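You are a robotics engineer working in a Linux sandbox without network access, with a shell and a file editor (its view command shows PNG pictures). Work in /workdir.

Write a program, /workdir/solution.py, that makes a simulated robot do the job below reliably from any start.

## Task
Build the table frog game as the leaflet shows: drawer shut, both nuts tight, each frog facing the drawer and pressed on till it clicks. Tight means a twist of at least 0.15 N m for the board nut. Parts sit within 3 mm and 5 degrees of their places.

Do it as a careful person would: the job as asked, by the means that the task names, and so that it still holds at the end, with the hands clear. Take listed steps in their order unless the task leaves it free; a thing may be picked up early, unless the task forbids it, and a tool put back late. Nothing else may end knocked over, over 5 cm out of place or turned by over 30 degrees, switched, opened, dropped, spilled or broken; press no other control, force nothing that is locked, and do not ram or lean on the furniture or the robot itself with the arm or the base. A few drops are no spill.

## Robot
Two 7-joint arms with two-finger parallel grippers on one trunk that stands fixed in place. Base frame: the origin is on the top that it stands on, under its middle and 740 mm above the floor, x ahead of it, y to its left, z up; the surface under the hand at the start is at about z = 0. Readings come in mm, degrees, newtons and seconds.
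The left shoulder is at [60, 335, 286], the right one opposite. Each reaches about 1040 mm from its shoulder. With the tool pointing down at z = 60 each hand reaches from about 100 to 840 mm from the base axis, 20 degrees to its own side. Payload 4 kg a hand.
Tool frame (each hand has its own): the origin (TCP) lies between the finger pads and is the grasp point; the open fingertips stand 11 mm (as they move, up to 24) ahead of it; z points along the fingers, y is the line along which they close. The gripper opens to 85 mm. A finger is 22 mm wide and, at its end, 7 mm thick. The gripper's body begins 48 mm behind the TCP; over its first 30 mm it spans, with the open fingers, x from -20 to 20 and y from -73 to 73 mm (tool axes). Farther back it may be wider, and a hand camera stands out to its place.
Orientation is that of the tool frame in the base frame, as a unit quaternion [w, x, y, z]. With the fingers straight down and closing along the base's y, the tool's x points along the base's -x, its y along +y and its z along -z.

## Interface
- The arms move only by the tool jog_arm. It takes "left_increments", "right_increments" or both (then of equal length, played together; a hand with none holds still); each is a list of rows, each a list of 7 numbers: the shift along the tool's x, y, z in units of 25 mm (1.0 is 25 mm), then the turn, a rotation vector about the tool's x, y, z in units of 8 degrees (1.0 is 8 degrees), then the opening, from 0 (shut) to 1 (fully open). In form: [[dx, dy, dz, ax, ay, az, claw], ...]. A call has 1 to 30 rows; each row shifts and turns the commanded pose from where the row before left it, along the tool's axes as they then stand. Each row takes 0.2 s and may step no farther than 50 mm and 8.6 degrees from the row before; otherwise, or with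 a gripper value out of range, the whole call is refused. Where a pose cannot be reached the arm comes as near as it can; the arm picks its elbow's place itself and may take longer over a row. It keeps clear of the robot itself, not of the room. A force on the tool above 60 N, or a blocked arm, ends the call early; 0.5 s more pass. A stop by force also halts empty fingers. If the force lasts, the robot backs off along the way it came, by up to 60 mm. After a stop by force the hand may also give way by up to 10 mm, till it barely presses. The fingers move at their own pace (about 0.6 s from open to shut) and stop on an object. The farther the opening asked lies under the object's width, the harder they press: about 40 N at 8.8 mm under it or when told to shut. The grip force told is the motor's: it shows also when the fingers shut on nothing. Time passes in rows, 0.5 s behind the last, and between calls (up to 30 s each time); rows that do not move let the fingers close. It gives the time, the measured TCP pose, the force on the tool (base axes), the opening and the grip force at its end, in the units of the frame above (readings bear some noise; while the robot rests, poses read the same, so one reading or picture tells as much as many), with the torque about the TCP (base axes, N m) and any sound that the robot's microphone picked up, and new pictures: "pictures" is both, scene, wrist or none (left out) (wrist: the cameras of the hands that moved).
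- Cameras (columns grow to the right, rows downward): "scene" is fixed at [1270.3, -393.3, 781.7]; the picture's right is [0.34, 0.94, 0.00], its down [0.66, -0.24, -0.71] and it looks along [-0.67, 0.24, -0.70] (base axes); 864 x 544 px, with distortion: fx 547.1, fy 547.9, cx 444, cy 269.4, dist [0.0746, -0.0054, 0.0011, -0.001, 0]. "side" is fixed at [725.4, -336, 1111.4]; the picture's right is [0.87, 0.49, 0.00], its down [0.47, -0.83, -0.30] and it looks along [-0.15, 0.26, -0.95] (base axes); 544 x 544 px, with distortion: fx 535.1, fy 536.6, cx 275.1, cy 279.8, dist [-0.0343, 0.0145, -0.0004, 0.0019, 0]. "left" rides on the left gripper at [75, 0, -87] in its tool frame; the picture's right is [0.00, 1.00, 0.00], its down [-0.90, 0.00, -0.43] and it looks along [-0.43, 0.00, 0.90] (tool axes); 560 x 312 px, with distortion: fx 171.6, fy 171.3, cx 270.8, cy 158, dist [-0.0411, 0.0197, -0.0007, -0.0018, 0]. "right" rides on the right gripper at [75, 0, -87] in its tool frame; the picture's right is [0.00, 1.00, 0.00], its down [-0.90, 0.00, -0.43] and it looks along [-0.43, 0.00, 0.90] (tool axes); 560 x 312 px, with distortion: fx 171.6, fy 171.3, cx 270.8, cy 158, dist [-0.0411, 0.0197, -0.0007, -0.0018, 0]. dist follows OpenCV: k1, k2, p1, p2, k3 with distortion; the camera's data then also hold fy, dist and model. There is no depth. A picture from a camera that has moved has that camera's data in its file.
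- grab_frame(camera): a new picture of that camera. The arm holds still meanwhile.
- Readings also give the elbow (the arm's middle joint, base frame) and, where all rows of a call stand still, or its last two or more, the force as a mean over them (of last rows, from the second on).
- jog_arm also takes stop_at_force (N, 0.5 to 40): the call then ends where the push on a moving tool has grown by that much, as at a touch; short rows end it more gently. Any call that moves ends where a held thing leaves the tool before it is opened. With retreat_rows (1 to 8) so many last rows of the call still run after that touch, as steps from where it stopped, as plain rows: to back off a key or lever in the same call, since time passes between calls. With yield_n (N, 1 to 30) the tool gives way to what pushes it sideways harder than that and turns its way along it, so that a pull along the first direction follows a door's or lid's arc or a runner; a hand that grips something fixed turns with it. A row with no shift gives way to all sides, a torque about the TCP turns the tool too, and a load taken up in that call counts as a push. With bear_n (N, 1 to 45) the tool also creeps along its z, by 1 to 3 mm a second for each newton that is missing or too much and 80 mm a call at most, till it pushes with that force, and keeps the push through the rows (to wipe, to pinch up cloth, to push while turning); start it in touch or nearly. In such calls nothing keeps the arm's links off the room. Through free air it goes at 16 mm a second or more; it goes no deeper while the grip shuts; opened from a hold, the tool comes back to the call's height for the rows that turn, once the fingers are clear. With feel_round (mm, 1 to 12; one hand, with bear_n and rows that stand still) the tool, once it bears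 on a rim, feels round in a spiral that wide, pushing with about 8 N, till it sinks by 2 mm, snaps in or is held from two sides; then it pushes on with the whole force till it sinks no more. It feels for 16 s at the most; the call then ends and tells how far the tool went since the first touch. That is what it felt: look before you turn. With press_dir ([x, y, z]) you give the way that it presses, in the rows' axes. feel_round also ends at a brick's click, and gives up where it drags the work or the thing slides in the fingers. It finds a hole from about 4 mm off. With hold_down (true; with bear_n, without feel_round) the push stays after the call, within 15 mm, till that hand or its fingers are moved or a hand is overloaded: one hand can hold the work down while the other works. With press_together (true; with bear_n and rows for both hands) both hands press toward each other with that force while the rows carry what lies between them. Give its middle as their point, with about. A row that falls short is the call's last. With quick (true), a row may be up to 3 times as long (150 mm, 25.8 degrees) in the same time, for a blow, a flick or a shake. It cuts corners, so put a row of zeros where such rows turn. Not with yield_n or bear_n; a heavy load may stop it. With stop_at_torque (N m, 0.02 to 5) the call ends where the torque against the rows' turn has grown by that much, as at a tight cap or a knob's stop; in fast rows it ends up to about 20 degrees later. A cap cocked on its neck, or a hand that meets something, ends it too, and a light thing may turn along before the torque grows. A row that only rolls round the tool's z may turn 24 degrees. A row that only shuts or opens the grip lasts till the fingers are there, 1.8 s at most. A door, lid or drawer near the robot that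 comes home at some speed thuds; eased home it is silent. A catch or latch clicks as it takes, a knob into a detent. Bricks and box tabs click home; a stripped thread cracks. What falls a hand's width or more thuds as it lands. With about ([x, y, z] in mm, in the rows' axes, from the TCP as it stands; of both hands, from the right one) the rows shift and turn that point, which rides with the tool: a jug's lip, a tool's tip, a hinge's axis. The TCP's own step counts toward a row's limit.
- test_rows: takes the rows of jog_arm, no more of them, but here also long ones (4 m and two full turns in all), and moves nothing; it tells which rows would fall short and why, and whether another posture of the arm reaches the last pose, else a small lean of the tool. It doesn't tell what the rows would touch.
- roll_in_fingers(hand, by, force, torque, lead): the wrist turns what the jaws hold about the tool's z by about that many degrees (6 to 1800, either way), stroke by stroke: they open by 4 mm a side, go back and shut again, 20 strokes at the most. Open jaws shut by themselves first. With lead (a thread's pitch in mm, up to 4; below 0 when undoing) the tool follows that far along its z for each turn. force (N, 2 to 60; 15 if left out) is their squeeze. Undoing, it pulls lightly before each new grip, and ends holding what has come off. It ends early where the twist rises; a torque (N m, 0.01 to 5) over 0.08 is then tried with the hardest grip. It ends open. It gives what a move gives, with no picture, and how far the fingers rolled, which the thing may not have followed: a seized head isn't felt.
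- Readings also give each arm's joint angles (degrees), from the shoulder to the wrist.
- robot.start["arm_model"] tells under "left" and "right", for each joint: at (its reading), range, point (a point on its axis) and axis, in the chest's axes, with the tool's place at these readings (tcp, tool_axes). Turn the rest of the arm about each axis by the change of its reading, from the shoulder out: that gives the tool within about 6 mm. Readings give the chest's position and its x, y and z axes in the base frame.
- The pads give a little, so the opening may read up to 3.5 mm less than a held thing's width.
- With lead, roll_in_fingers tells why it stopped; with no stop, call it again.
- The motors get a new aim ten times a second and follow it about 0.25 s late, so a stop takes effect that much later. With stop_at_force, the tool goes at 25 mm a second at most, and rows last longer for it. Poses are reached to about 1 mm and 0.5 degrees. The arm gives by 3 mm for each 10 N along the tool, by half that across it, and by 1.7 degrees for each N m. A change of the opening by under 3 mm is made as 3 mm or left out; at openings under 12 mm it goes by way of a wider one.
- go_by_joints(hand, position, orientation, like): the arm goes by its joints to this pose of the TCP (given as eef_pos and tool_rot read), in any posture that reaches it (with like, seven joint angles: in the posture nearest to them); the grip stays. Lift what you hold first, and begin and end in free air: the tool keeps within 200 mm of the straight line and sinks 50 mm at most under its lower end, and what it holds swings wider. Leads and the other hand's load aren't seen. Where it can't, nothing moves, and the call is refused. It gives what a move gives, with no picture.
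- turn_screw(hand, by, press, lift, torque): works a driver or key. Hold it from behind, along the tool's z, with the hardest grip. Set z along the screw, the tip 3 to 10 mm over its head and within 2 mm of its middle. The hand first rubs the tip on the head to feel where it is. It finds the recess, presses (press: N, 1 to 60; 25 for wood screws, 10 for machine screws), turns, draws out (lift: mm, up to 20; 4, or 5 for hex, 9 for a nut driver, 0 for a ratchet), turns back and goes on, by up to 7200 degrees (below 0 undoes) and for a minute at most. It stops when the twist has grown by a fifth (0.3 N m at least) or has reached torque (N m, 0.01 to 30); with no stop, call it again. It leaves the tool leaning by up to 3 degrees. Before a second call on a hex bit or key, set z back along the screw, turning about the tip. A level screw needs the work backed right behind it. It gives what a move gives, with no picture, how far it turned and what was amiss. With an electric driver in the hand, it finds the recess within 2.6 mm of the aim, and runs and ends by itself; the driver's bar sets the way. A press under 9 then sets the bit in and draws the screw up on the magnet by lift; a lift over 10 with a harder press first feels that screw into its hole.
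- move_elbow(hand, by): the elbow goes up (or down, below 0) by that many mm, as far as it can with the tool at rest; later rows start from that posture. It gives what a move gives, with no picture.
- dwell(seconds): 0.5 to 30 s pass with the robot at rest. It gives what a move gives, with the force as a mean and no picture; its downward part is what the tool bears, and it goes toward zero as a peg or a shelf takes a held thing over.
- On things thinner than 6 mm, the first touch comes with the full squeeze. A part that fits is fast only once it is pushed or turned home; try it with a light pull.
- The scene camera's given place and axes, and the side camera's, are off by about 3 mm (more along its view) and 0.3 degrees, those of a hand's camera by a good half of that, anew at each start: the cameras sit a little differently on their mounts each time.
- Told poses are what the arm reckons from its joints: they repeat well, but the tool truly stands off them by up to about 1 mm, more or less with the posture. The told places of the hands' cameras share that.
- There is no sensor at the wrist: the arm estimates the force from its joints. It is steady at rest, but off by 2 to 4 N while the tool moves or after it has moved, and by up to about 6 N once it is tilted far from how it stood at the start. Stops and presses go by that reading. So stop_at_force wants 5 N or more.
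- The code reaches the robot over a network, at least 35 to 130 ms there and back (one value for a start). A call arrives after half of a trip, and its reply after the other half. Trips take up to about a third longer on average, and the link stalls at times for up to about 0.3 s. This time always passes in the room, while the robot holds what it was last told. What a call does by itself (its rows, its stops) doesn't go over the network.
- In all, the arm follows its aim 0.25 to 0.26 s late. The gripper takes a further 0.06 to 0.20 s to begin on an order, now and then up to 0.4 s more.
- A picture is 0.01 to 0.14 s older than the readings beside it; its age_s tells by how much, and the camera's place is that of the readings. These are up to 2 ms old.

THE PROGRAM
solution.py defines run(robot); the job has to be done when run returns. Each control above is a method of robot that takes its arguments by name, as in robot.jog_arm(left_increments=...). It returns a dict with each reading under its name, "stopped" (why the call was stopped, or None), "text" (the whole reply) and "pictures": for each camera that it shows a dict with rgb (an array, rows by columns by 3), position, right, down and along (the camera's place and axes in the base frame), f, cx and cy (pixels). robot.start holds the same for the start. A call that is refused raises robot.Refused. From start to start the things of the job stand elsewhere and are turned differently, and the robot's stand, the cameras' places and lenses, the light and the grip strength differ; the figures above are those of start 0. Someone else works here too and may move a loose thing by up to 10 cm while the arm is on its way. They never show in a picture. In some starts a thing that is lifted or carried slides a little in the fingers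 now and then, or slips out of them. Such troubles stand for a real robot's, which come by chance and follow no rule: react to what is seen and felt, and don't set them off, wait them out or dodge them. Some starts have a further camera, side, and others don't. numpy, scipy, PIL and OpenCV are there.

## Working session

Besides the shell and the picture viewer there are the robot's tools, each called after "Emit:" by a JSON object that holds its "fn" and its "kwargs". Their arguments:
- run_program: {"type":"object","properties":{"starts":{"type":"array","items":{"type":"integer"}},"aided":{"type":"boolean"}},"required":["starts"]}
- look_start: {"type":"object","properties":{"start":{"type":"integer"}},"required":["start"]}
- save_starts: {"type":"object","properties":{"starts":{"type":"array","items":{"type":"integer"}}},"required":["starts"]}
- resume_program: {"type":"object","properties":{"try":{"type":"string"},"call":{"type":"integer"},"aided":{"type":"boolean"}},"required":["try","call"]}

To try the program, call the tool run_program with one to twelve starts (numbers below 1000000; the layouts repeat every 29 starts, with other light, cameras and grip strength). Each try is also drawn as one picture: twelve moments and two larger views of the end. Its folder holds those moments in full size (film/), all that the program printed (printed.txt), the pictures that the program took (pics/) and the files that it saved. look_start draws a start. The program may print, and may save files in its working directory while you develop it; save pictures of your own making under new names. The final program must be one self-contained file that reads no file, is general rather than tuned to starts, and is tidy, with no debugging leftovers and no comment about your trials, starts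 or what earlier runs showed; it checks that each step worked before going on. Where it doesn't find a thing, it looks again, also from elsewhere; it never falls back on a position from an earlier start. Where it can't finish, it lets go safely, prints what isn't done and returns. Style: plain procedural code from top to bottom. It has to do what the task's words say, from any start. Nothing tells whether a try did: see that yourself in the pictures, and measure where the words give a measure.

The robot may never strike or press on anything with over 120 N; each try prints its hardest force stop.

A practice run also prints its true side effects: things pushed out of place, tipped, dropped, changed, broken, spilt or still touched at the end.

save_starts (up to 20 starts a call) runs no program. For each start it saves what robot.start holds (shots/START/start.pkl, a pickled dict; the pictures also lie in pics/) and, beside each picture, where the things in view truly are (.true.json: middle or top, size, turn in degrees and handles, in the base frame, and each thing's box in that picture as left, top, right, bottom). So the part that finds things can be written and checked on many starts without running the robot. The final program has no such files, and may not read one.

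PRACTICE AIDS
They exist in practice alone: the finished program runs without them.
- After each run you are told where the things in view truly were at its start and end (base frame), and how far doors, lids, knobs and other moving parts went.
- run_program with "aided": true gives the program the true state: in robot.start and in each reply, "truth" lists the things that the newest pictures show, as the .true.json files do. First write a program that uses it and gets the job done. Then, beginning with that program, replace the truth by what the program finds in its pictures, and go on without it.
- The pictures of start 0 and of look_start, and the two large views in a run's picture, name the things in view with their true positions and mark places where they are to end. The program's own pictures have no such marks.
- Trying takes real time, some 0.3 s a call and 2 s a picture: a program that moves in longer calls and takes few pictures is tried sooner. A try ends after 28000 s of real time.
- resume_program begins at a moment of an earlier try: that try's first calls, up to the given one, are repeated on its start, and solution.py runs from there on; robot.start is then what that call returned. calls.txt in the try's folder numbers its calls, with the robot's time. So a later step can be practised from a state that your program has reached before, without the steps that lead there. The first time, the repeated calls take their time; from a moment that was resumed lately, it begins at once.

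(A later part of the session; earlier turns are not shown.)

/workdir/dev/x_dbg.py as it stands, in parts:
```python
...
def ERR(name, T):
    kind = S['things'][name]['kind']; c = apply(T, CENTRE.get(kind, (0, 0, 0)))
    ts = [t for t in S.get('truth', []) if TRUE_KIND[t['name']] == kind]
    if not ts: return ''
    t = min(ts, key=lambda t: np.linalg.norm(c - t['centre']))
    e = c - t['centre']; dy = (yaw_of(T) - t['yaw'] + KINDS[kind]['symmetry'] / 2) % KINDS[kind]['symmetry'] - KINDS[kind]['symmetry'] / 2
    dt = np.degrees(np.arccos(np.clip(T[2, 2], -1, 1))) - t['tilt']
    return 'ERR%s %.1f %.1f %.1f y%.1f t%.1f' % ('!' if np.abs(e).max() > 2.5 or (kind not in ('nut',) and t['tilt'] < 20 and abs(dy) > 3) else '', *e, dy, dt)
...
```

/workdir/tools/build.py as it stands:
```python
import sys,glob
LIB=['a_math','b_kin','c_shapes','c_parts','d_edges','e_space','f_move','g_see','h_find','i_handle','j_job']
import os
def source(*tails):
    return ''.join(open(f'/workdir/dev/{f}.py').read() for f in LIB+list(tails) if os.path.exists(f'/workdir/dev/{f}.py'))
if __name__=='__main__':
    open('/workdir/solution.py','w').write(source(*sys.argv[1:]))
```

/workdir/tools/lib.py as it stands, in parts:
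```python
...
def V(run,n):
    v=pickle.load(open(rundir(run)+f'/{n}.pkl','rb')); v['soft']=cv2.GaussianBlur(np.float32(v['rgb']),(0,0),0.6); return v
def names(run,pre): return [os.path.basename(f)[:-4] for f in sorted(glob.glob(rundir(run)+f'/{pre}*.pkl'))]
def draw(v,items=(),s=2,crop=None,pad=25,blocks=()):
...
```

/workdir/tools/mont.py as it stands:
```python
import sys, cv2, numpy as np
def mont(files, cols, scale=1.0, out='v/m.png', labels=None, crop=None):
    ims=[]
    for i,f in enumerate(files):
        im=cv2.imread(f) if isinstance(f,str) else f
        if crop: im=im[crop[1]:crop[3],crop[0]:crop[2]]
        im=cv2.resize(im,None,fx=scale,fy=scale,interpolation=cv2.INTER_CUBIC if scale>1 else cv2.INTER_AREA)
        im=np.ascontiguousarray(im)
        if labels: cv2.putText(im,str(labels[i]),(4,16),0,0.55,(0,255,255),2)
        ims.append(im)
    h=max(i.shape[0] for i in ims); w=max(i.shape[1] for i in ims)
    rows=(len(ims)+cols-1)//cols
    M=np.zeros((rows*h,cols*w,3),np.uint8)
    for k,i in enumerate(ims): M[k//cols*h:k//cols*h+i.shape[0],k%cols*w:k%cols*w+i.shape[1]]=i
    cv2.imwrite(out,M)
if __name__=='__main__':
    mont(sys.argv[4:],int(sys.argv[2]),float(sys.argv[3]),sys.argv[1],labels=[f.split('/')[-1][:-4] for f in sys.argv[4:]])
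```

```bash
cd /workdir && sed -i "s/if TRUE_KIND\[t\['name'\]\] == kind/if TRUE_KIND.get(t['name']) == kind/" dev/x_dbg.py; for s in 0 2 5 6; do for n in $(grep -n "slipped" runs/023_start$s/log.txt | cut -d: -f1); do echo "-- start $s"; sed -n "1,$((n))p" runs/023_start$s/log.txt | grep -v "locate\|witness" | tail -5 | cut -c1-150; done; done
```

```text
-- start 0
 308.7 c102 pick drawer ('drawer', 'right', 31) 45 [919.2 -157.8 -2.3 | yaw -53.1 tilt 0.1] [866.1 -101.8 33.3 | yaw -143.1 tilt 35.0]
 335.4 c111   grasp [-0.28 -0.99 -0.48 | 0.06 -0.20 0.17] opening 6.8 of 6.6 39.9
 338.4 c114   held drawer 0.73 [-0.35 0.27 0.10 | -0.08 0.26 -0.09] 1 ERR -0.5 -0.1 -0.7 y-0.3 t0.1
 338.4 c115     <go_by_joints> {'hand': 'right'} stopped (right hand): the held thing left the tool; the commanded pose is now the measured one
 342.2 c115 TROUBLE drawer the drawer slipped out of the fingers
-- start 0
 438.2 c158 pick divider 1 ('divider 1', 'left', 1) 47 [666.5 14.9 10.3 | yaw -22.5 tilt 0.1] [666.5 14.8 48.7 | yaw -22.5 tilt 0.1]
 455.3 c166   grasp [0.49 0.20 0.58 | -0.03 -0.18 -0.19] opening 5.9 of 6 38.3
 458.7 c169   held divider 1 0.97 [-0.53 0.16 -0.28 | 0.19 -0.30 0.18] 1 ERR -0.8 0.7 -1.4 y-0.4 t0.5
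 458.7 c170     <go_by_joints> {'hand': 'left'} stopped (left hand): the held thing left the tool; the commanded pose is now the measured one
 460.6 c170 TROUBLE divider 1 the divider 1 slipped out of the fingers
-- start 2
 456.4 c179   held divider 1 0.93 [1.19 -0.08 10.48 | 0.11 0.01 0.05] 1 ERR -0.8 -0.4 1.2 y0.0 t-0.3
 481.2 c186   watch True [-2.11 221.59 134.04 | 124.85 -0.66 0.84]
 481.2 c188   held divider 1 0.79 [1.37 0.05 10.32 | 0.59 0.28 -0.28] 2 ERR 0.4 -0.2 1.1 y0.6 t-0.4
 481.2 c188   aim [0.39 0.37 40.07 | -0.13 0.23 0.16]
 484.0 c189 TROUBLE divider 1 the divider 1 slipped out of the fingers
-- start 5
1430.3 c534 fetch backboard 11 4 ['23', '26', '27']
1430.3 c534 pick backboard ('backboard', 'right', 3) 23 [660.3 -149.2 10.5 | yaw 32.1 tilt 0.1] [685.7 -133.1 130.9 | yaw 32.1 tilt 0.1]
1446.0 c542   grasp [-0.08 0.81 -0.38 | -0.17 -0.01 0.13] opening 8.1 of 8 42.6
1448.0 c544     <jog_arm> {} stopped in row 4 (right hand): the held thing left the tool; the commanded pose is now the measured one
1449.5 c544 TROUBLE backboard the backboard slipped out of the fingers
-- start 6
 799.2 c256 fetch nut 2 20 20 ['52', '53', '53']
 799.2 c256 pick nut 2 ('nut 2', 'left', 5) 52 [581.8 166.2 0.5 | yaw 0.0 tilt 0.0] [581.8 166.2 26.5 | yaw 60.0 tilt 0.0]
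 818.9 c264   grasp [0.38 -0.15 -0.54 | -0.45 -0.13 -0.00] opening 25.2 of 25.5 38.1
 820.5 c266     <jog_arm> {} stopped in row 4 (left hand): the held thing left the tool; the commanded pose is now the measured one
 822.1 c266 TROUBLE nut 2 the nut 2 slipped out of the fingers
```

View /workdir/runs/023_start5/film.png

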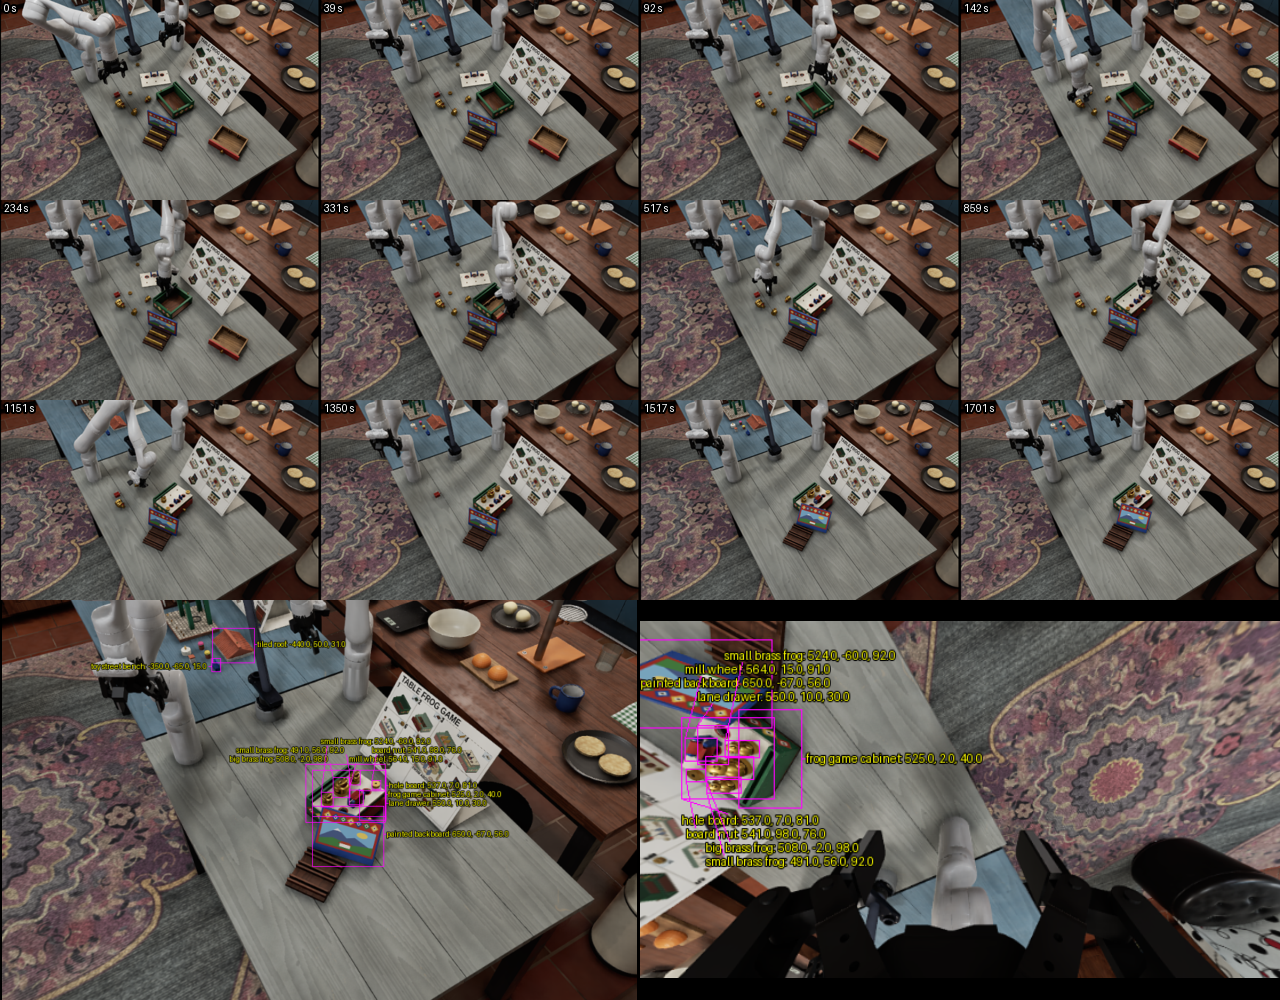

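```bash
cd /workdir && tail -42 runs/023_start0/log.txt | grep -v "TROUBLE divider 1 there\|fetch" | cut -c1-130; ls runs/023_start0/v01[67]*; ls runs/023_start5/v05[45]*; python3 - <<'E'
exec(open('/workdir/tools/lib.py').read())
ims=[]
for run,cs in (('23_0',[n for n in names('23_0','v017')][-2:]),('23_5',[n for n in names('23_5','v05') if int(n[1:])>544][:2])):
    for c in cs:
        v=V(run,c); ims.append(draw(v,[],s=2,crop=[130,40,430,250]))
mont(ims,2,1,'/workdir/v/m.png')
E
```

```text
 390.9 c141   slid [1.25 -82.14 0.24 | -0.11 0.29 -0.90] [2.1, -2.0, -2.7]
 395.7 c142   slid [-0.11 2.62 1.14 | 0.06 -0.15 0.14] [1.1, -2.2, -3.1]
 395.7 c143   held drawer 0.95 [0.05 0.32 0.04 | -0.37 -0.71 0.31] 1 ERR -1.1 -0.7 -1.6 y0.4 t0.2
 395.7 c143   inserted [0.31 2.54 0.82 | 0.03 0.22 0.02] [1.1, -2.2, -3.1]
 398.6 c146   locate cabinet 0.59 [-0.26 2.86 0.94 | -0.02 -0.23 0.64]  1 ERR -2.4 -2.4 0.6 y0.0 t0.2
 398.6 c146   locate drawer 0.94 [-0.00 -0.76 -1.71 | -0.01 0.09 -0.51]  1 ERR -1.0 -0.1 -1.1 y0.5 t0.2
 398.6 c146   left drawer [-0.00 -35.76 -1.71 | -0.01 0.09 -0.51]
 412.8 c150   pushed [0.28 1.83 0.56 | -0.14 0.07 0.18] [0.1, -5.1, 1.4]
 438.2 c158   locate cabinet 0.79 [0.45 2.37 -1.63 | -0.32 0.28 0.35]  2 ERR -1.1 -0.0 -1.0 y0.4 t0.3
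 438.2 c158   locate drawer 0.87 [-0.29 -0.87 -0.16 | 0.08 -0.21 0.06]  2 ERR 0.0 -0.1 -1.1 y0.4 t0.3
 438.2 c158 == checkpoint drawer cpu 81 pics 50
 438.2 c158 pick divider 1 ('divider 1', 'left', 1) 47 [666.5 14.9 10.3 | yaw -22.5 tilt 0.1] [666.5 14.8 48.7 | yaw -22.5 tilt 0.
 449.7 c162   locate holder 0.88 [1.74 -1.48 -1.67 | -0.19 -0.06 0.08]  1 ERR -0.3 0.1 -1.3 y-0.4 t0.1
 449.7 c162   locate divider 1 1.00 [0.13 -0.06 -0.10 | -0.29 0.02 -0.08]  1 ERR -0.3 -0.1 -1.8 y-0.5 t0.4
 455.3 c166   grasp [0.49 0.20 0.58 | -0.03 -0.18 -0.19] opening 5.9 of 6 38.3
 458.7 c169   held divider 1 0.97 [-0.53 0.16 -0.28 | 0.19 -0.30 0.18] 1 ERR -0.8 0.7 -1.4 y-0.4 t0.5
 458.7 c170     <go_by_joints> {'hand': 'left'} stopped (left hand): the held thing left the tool; the commanded pose is now the m
 460.6 c170 TROUBLE divider 1 the divider 1 slipped out of the fingers
 472.9 c175   locate divider 1 0.53 [-3.60 0.03 -0.15 | -0.00 -0.01 1.10]  2 ERR! 0.2 -20.7 -4.6 y0.7 t-119.0
runs/023_start0/v0162.pkl
runs/023_start0/v0169.pkl
runs/023_start0/v0173.pkl
runs/023_start0/v0175.pkl
runs/023_start5/v0547.pkl
runs/023_start5/v0550.pkl
runs/023_start5/v0552.pkl
runs/023_start5/v0554.pkl
runs/023_start5/v0556.pkl
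runs/023_start5/v0558.pkl
```

View /workdir/v/m.png

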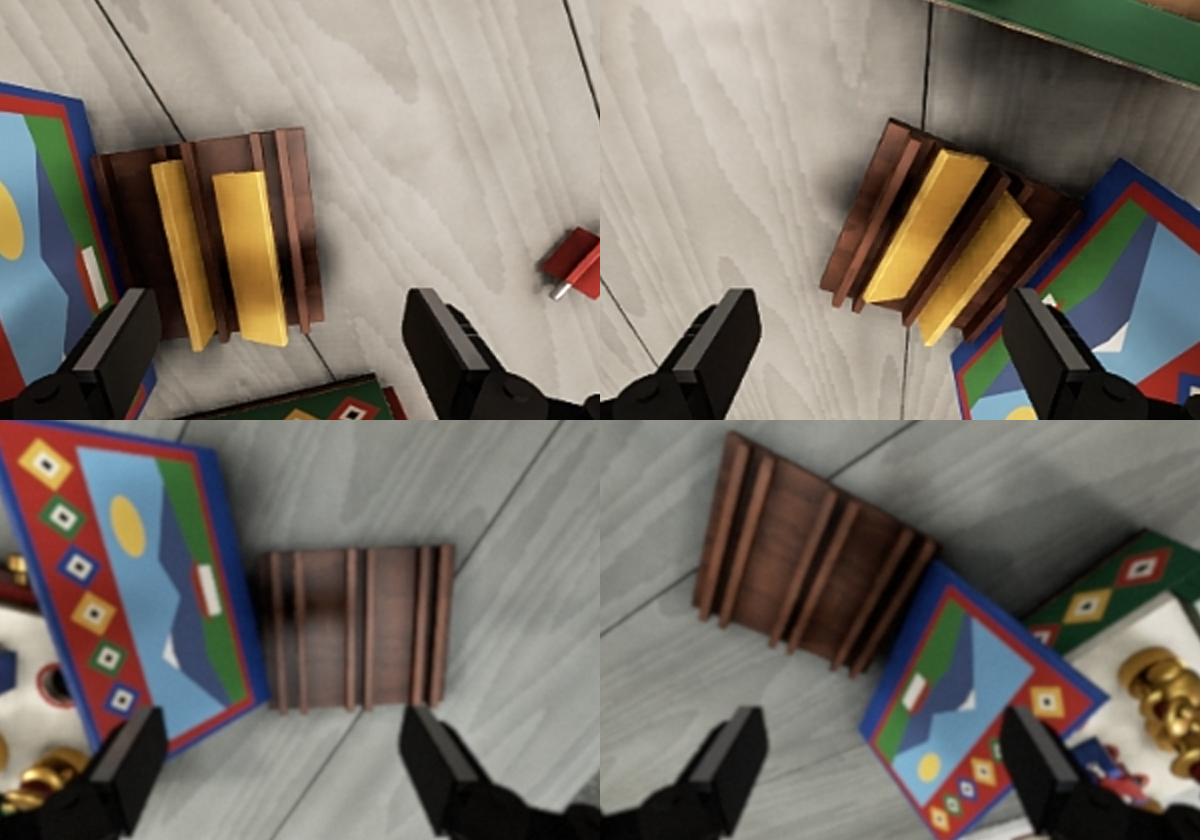

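```bash
cd /workdir && wc -l dev/*.py && cat dev/a_math.py dev/b_kin.py dev/c_shapes.py
```

```text
    85 dev/a_math.py
    93 dev/b_kin.py
   162 dev/c_parts.py
   117 dev/c_shapes.py
   143 dev/d_edges.py
   211 dev/e_space.py
   112 dev/f_move.py
    72 dev/g_see.py
   269 dev/h_find.py
   356 dev/i_handle.py
   219 dev/j_job.py
    26 dev/t0.py
    21 dev/t1.py
    11 dev/t10.py
     6 dev/t2.py
     7 dev/t3.py
     7 dev/t4.py
    22 dev/t5.py
    22 dev/t6.py
     5 dev/t7.py
    18 dev/t8.py
     6 dev/t9.py
    65 dev/x_dbg.py
    65 dev/x_exp.py
  2120 total
from functools import lru_cache

import cv2
import numpy as np
from scipy import fft, ndimage
from scipy.sparse.csgraph import dijkstra
from scipy.spatial.transform import Rotation

HANDS = ("left", "right")
UP = np.array([0.0, 0.0, 1.0])
RANDOM = np.random.default_rng(0)
S = {}  # what the program knows: the last readings, the places of things, what the hands hold


# ---------------------------------------------------------------- poses (4 x 4, mm and degrees)

def unit(v):
    v = np.asarray(v, float)
    return v / np.maximum(np.linalg.norm(v, axis=-1, keepdims=True), 1e-9)


def shift(x=0.0, y=0.0, z=0.0):
    T = np.eye(4)
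    T[:3, 3] = x, y, z
    return T


def turn(axis, degrees):
    T = np.eye(4)
    axis = np.eye(3)["xyz".index(axis)] if isinstance(axis, str) else unit(axis)
    T[:3, :3] = Rotation.from_rotvec(axis * np.radians(degrees)).as_matrix()
    return T


def flat(x, y, yaw, z=0.0):
    return shift(x, y, z) @ turn("z", yaw)


def inv(T):
    return np.linalg.inv(T)


def apply(T, points):
    return np.asarray(points, float) @ T[:3, :3].T + T[:3, 3]


def yaw_of(T):
    return float(np.degrees(np.arctan2(T[1, 0], T[0, 0])))


def wrap(degrees):
    return (degrees + 180.0) % 360.0 - 180.0


def rotvec(T):
    return np.degrees(Rotation.from_matrix(T[:3, :3]).as_rotvec())


def gap(A, B):
    """Distance and angle between two poses."""
    return float(np.linalg.norm(A[:3, 3] - B[:3, 3])), float(np.linalg.norm(rotvec(inv(A) @ B)))


def nudge(v):
    """The pose made of a shift v[:3] and a rotation vector v[3:]."""
    T = shift(*v[:3])
    T[:3, :3] = Rotation.from_rotvec(np.radians(v[3:])).as_matrix()
    return T


def blend(A, B, share):
    T = A @ nudge([0, 0, 0, *(rotvec(inv(A) @ B) * share)])
    T[:3, 3] = A[:3, 3] + (B[:3, 3] - A[:3, 3]) * share
    return T


def raised(T, height):
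    return shift(0, 0, height) @ T


def backed(T, distance):
    return T @ shift(0, 0, -distance)


DOWN = turn("y", 180)  # fingers down, closing along y, the camera toward -x


# ---------------------------------------------------------------- the arms

def read_arm(model, chest):
    """Joint points and axes of an arm at zero angles, in the base frame."""
    points = np.array(model["point"] + [model["tcp"]], float)
    axes = unit(model["axis"] + model["tool_axes"])
    for i, angle in enumerate(model["at"]):
        R = turn(axes[i], -angle)[:3, :3]
        points[i + 1:] = (points[i + 1:] - points[i]) @ R.T + points[i]
        axes[i + 1:] = axes[i + 1:] @ R.T
    return {"points": points + chest, "axes": np.round(axes[:7]), "tool": np.round(axes[7:]).T,
            "range": np.array(model["range"], float)}


def spin(axis, radians):
    K = np.cross(np.eye(3), axis)
    return np.eye(3) + np.sin(radians)[:, None, None] * K + (1 - np.cos(radians))[:, None, None] * (K @ K)


def forward(hand, Q):
    """For each row of joint angles: the joints' points, their axes and the tool's pose."""
    arm = S["arm"][hand]
    Q = np.radians(np.atleast_2d(Q))
    R = np.tile(np.eye(3), (len(Q), 1, 1))
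    points, axes = [np.tile(arm["points"][0], (len(Q), 1))], []
    for i in range(7):
        axes.append(R @ arm["axes"][i])
        R = R @ spin(arm["axes"][i], Q[:, i])
        points.append(points[-1] + R @ (arm["points"][i + 1] - arm["points"][i]))
    T = np.tile(np.eye(4), (len(Q), 1, 1))
    T[:, :3, :3], T[:, :3, 3] = R @ arm["tool"], points[-1]
    return np.stack(points, 1), np.stack(axes, 1), T


def follow(hand, Q, T, rounds=4):
    """Moves each row of joint angles, by as little as will do, to its tool pose; tells which arrived."""
    Q = np.array(np.atleast_2d(Q), float)
    for i in range(rounds + 1):
        points, axes, now = forward(hand, Q)
        miss = np.concatenate([(T[..., :3, 3] - now[:, :3, 3]) / 300, Rotation.from_matrix(
            T[..., :3, :3] @ now[:, :3, :3].transpose(0, 2, 1)).as_rotvec()], 1)
        if i < rounds:
            J = np.concatenate([np.cross(axes, points[:, 7:] - points[:, :7]) / 300, axes], 2)
            step = J @ np.linalg.solve(J.transpose(0, 2, 1) @ J + 1e-4 * np.eye(6), miss[..., None])
            Q += np.clip(np.degrees(step[..., 0]), -25, 25)
    return Q, np.linalg.norm(miss, axis=1) < 0.003


def joint_room(hand, Q):
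    """Degrees left to the nearest joint limit; a stretched elbow counts as a limit."""
    low, high = S["arm"][hand]["range"].T
    return np.minimum(Q - low - [0, 0, 0, 6, 0, 0, 0], high - Q).min(-1)


def zyz(R, flip):
    first = np.arctan2(flip * R[:, 1, 2], flip * R[:, 0, 2])
    last = np.arctan2(flip * R[:, 2, 1], -flip * R[:, 2, 0])
    return np.degrees(np.stack([first, flip * np.arccos(np.clip(R[:, 2, 2], -1, 1)), last], 1))


def postures(hand, poses, swivels=(0, -15, 15, -30, 30, -50, 50, -70, 70)):
    """Postures that reach the tool poses, as the poses' indices and the joint angles."""
    arm = S["arm"][hand]
    poses = np.reshape(poses, (-1, 4, 4))
    shoulder = arm["points"][1]
    upper, fore, tool = np.diff(arm["points"][[1, 3, 5, 7], 2])
    reach = poses[:, :3, 3] - tool * poses[:, :3, 2] - shoulder
    far = np.linalg.norm(reach, axis=1)
    index = np.repeat(np.flatnonzero((far < upper + fore - 1) & (far > 230)), len(swivels))
    if not len(index):
        return index, np.zeros((0, 7))
    swivel = np.radians(np.resize(swivels, len(index)))[:, None]
    reach, far = reach[index], far[index, None]
    n = reach / far
    u = unit(UP - n * n[:, 2:])
    along = (far ** 2 + upper ** 2 - fore ** 2) / (2 * far)
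    elbow = along * n + np.sqrt(upper ** 2 - along ** 2) * (np.cos(swivel) * u + np.sin(swivel) * np.cross(n, u))
    z1, z2 = unit(elbow), unit(reach - elbow)
    y = unit(np.cross(z1, z2))
    bend = np.degrees(np.arccos(np.sum(z1 * z2, 1)))[:, None]
    wrist = np.stack([np.cross(y, z2), y, z2], 1) @ poses[index, :3, :3] @ arm["tool"].T
    Q = np.concatenate([np.hstack([zyz(np.stack([np.cross(y, z1), y, z1], 2), a), bend, zyz(wrist, b)])
                        for a in (1, -1) for b in (1, -1)]) * arm["axes"].sum(1)
    index = np.tile(index, 4)
    keep = joint_room(hand, Q) > 0
    if not keep.any():
        return index[keep], Q[keep]
    index = index[keep]
    Q, arrived = follow(hand, Q[keep], poses[index], 3)
    keep = arrived & (joint_room(hand, Q) > 2)
    return index[keep], Q[keep]


# ---------------------------------------------------------------- shapes

def block(x0, x1, y0, y1, z0, z1, radius=0.0):
    """A solid, as its frame, its half sizes and the radius by which it is padded all round."""
    return shift((x0 + x1) / 2, (y0 + y1) / 2, (z0 + z1) / 2), np.abs([x1 - x0, y1 - y0, z1 - z0]) / 2, radius


def rod(a, b, radius):
    way = np.subtract(b, a)
    frame = shift(*np.add(a, b) / 2) @ turn("z", np.degrees(np.arctan2(way[1], way[0])))
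    frame = frame @ turn("y", np.degrees(np.arctan2(np.hypot(*way[:2]), way[2])))
    return frame, np.array([0, 0, np.linalg.norm(way) / 2]), radius


def placed(T, blocks):
    return [(T @ frame, half, radius) for frame, half, radius in blocks]


def line(a, b, radius=0.0, pitch=4.0):
    """Outline rows (point, direction, facing, radius) along an edge or, with a radius, a rod's two sides."""
    a, b = np.array(a, float), np.array(b, float)
    count = max(2, int(np.linalg.norm(b - a) / pitch))
    points = a + (b - a) * ((np.arange(count) + 0.5) / count)[:, None]
    return np.array([[*p, *unit(b - a), 0, 0, 0, r] for p in points for r in {radius, -radius}])


def ring(x, y, z, radius, count=24, facing=None):
    """Outline rows round a level circle; facing: (outward, upward) of the side from which it shows."""
    angle = np.arange(count) * 2 * np.pi / count
    c, s, one = np.cos(angle), np.sin(angle), np.ones(count)
    out, upward = facing or (0, 0)
    return np.column_stack([x + radius * c, y + radius * s, z * one, -s, c, 0 * one,
                            out * c, out * s, upward * one, 0 * one])


def loop(x0, x1, y0, y1, z, pitch=4.0):
    corners = [(x0, y0, z), (x1, y0, z), (x1, y1, z), (x0, y1, z)]
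    return np.concatenate([line(corners[i - 1], corners[i], pitch=pitch) for i in range(4)])


def uprights(x0, x1, y0, y1, z0, z1, pitch=4.0):
    return np.concatenate([line((x, y, z0), (x, y, z1), pitch=pitch) for x in (x0, x1) for y in (y0, y1)])


def cage(x0, x1, y0, y1, z0, z1, pitch=4.0):
    return np.concatenate([loop(x0, x1, y0, y1, z0, pitch), loop(x0, x1, y0, y1, z1, pitch),
                           uprights(x0, x1, y0, y1, z0, z1, pitch)])


def moved_outline(T, rows):
    return np.column_stack([apply(T, rows[:, :3]), rows[:, 3:6] @ T[:3, :3].T, rows[:, 6:9] @ T[:3, :3].T, rows[:, 9]])


def fingertip(opening):
    """How far the fingertips stand ahead of the TCP."""
    return float(np.sqrt(57.5 ** 2 - (opening / 2 - 5.7) ** 2) - 33)


def link(a, b, half_width, radius):
    """A bar of a finger's linkage, between two (y, z) points of the tool's frame."""
    way = np.subtract(b, a)
    frame = shift(0, *np.add(a, b) / 2) @ turn("x", np.degrees(np.arctan2(way[1], way[0])))
    return frame, np.array([half_width - radius, np.linalg.norm(way) / 2, 0]), radius


def finger_blocks(opening):
    """Both fingers in the tool's frame: the pads and their linkages."""
    y, tip = opening / 2, fingertip(opening)
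    swing = np.arccos((y - 5.7) / 57.5) - np.radians(49.9)
    knuckle = 30.6 + 31.5 * np.cos(swing) + 4.1 * np.sin(swing), -83.5 + 31.5 * np.sin(swing) - 4.1 * np.cos(swing)
    finger = [block(-11, 11, y, y + 7.5, tip - 38, tip), link((y + 7.5, tip - 42), (y + 25.5, tip - 51), 14, 6),
              link((y + 25.5, tip - 51), knuckle, 14, 6), link(knuckle, (30.6, -83.5), 14, 7),
              link((13.2, -77.5), (y + 7.5, tip - 44.5), 19.5, 6)]
    return finger + placed(turn("z", 180), finger)


@lru_cache(64)
def hand_blocks(opening):
    """The hand in the tool's frame: fingers, palm, body, the boxes on both sides of it and the wrist."""
    return finger_blocks(opening) + [
        block(-20, 20, -28, 28, -100, -48), rod((0, 0, -125), (0, 0, -310), 42), block(-52, -30, -21, 21, -124, -81),
        block(30, 94, -15, 15, -120, -84), block(30, 82, -45, 45, -175, -138)]


UNKNOWN, GREY, WHITE, RED, BROWN, WOOD, BRASS, GREEN, BLUE, PAPER, PRINT = range(11)


def painted(colour, points):
    return np.column_stack([points, np.full(len(points), colour)])


def coat(colour, blocks, pitch):
    """Points (x, y, z, colour) all over the blocks' faces."""
    points = []
    for frame, half, _ in blocks:
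        grid = np.stack(np.meshgrid(*(np.linspace(-1, 1, int(2 * h / pitch) + 2) for h in half)), -1).reshape(-1, 3)
        points.append(apply(frame, grid[np.abs(grid).max(1) == 1] * half))
    return painted(colour, np.concatenate(points))


def coat_round(colour, shape, pitch, drum=False):
    """Points (x, y, z, colour) all over the image of the unit ball, or of the unit drum, under a 4 x 4 map."""
    size = np.linalg.norm(shape[:3, :3], axis=0).max()
    points = unit(coat(colour, [block(-size, size, -size, size, -size, size)], pitch * 1.3)[:, :3])
    if drum:
        points /= np.maximum(np.hypot(points[:, 0], points[:, 1]), np.abs(points[:, 2]))[:, None]
    return painted(colour, apply(shape, points))


def moved_skin(T, skin):
    return np.column_stack([apply(T, skin[:, :3]), skin[:, 3]])


def egg(x, y, z, a, b, c, tilt=0.0):
    return shift(x, y, z) @ turn("x", tilt) @ np.diag([a, b, c, 1.0])
```

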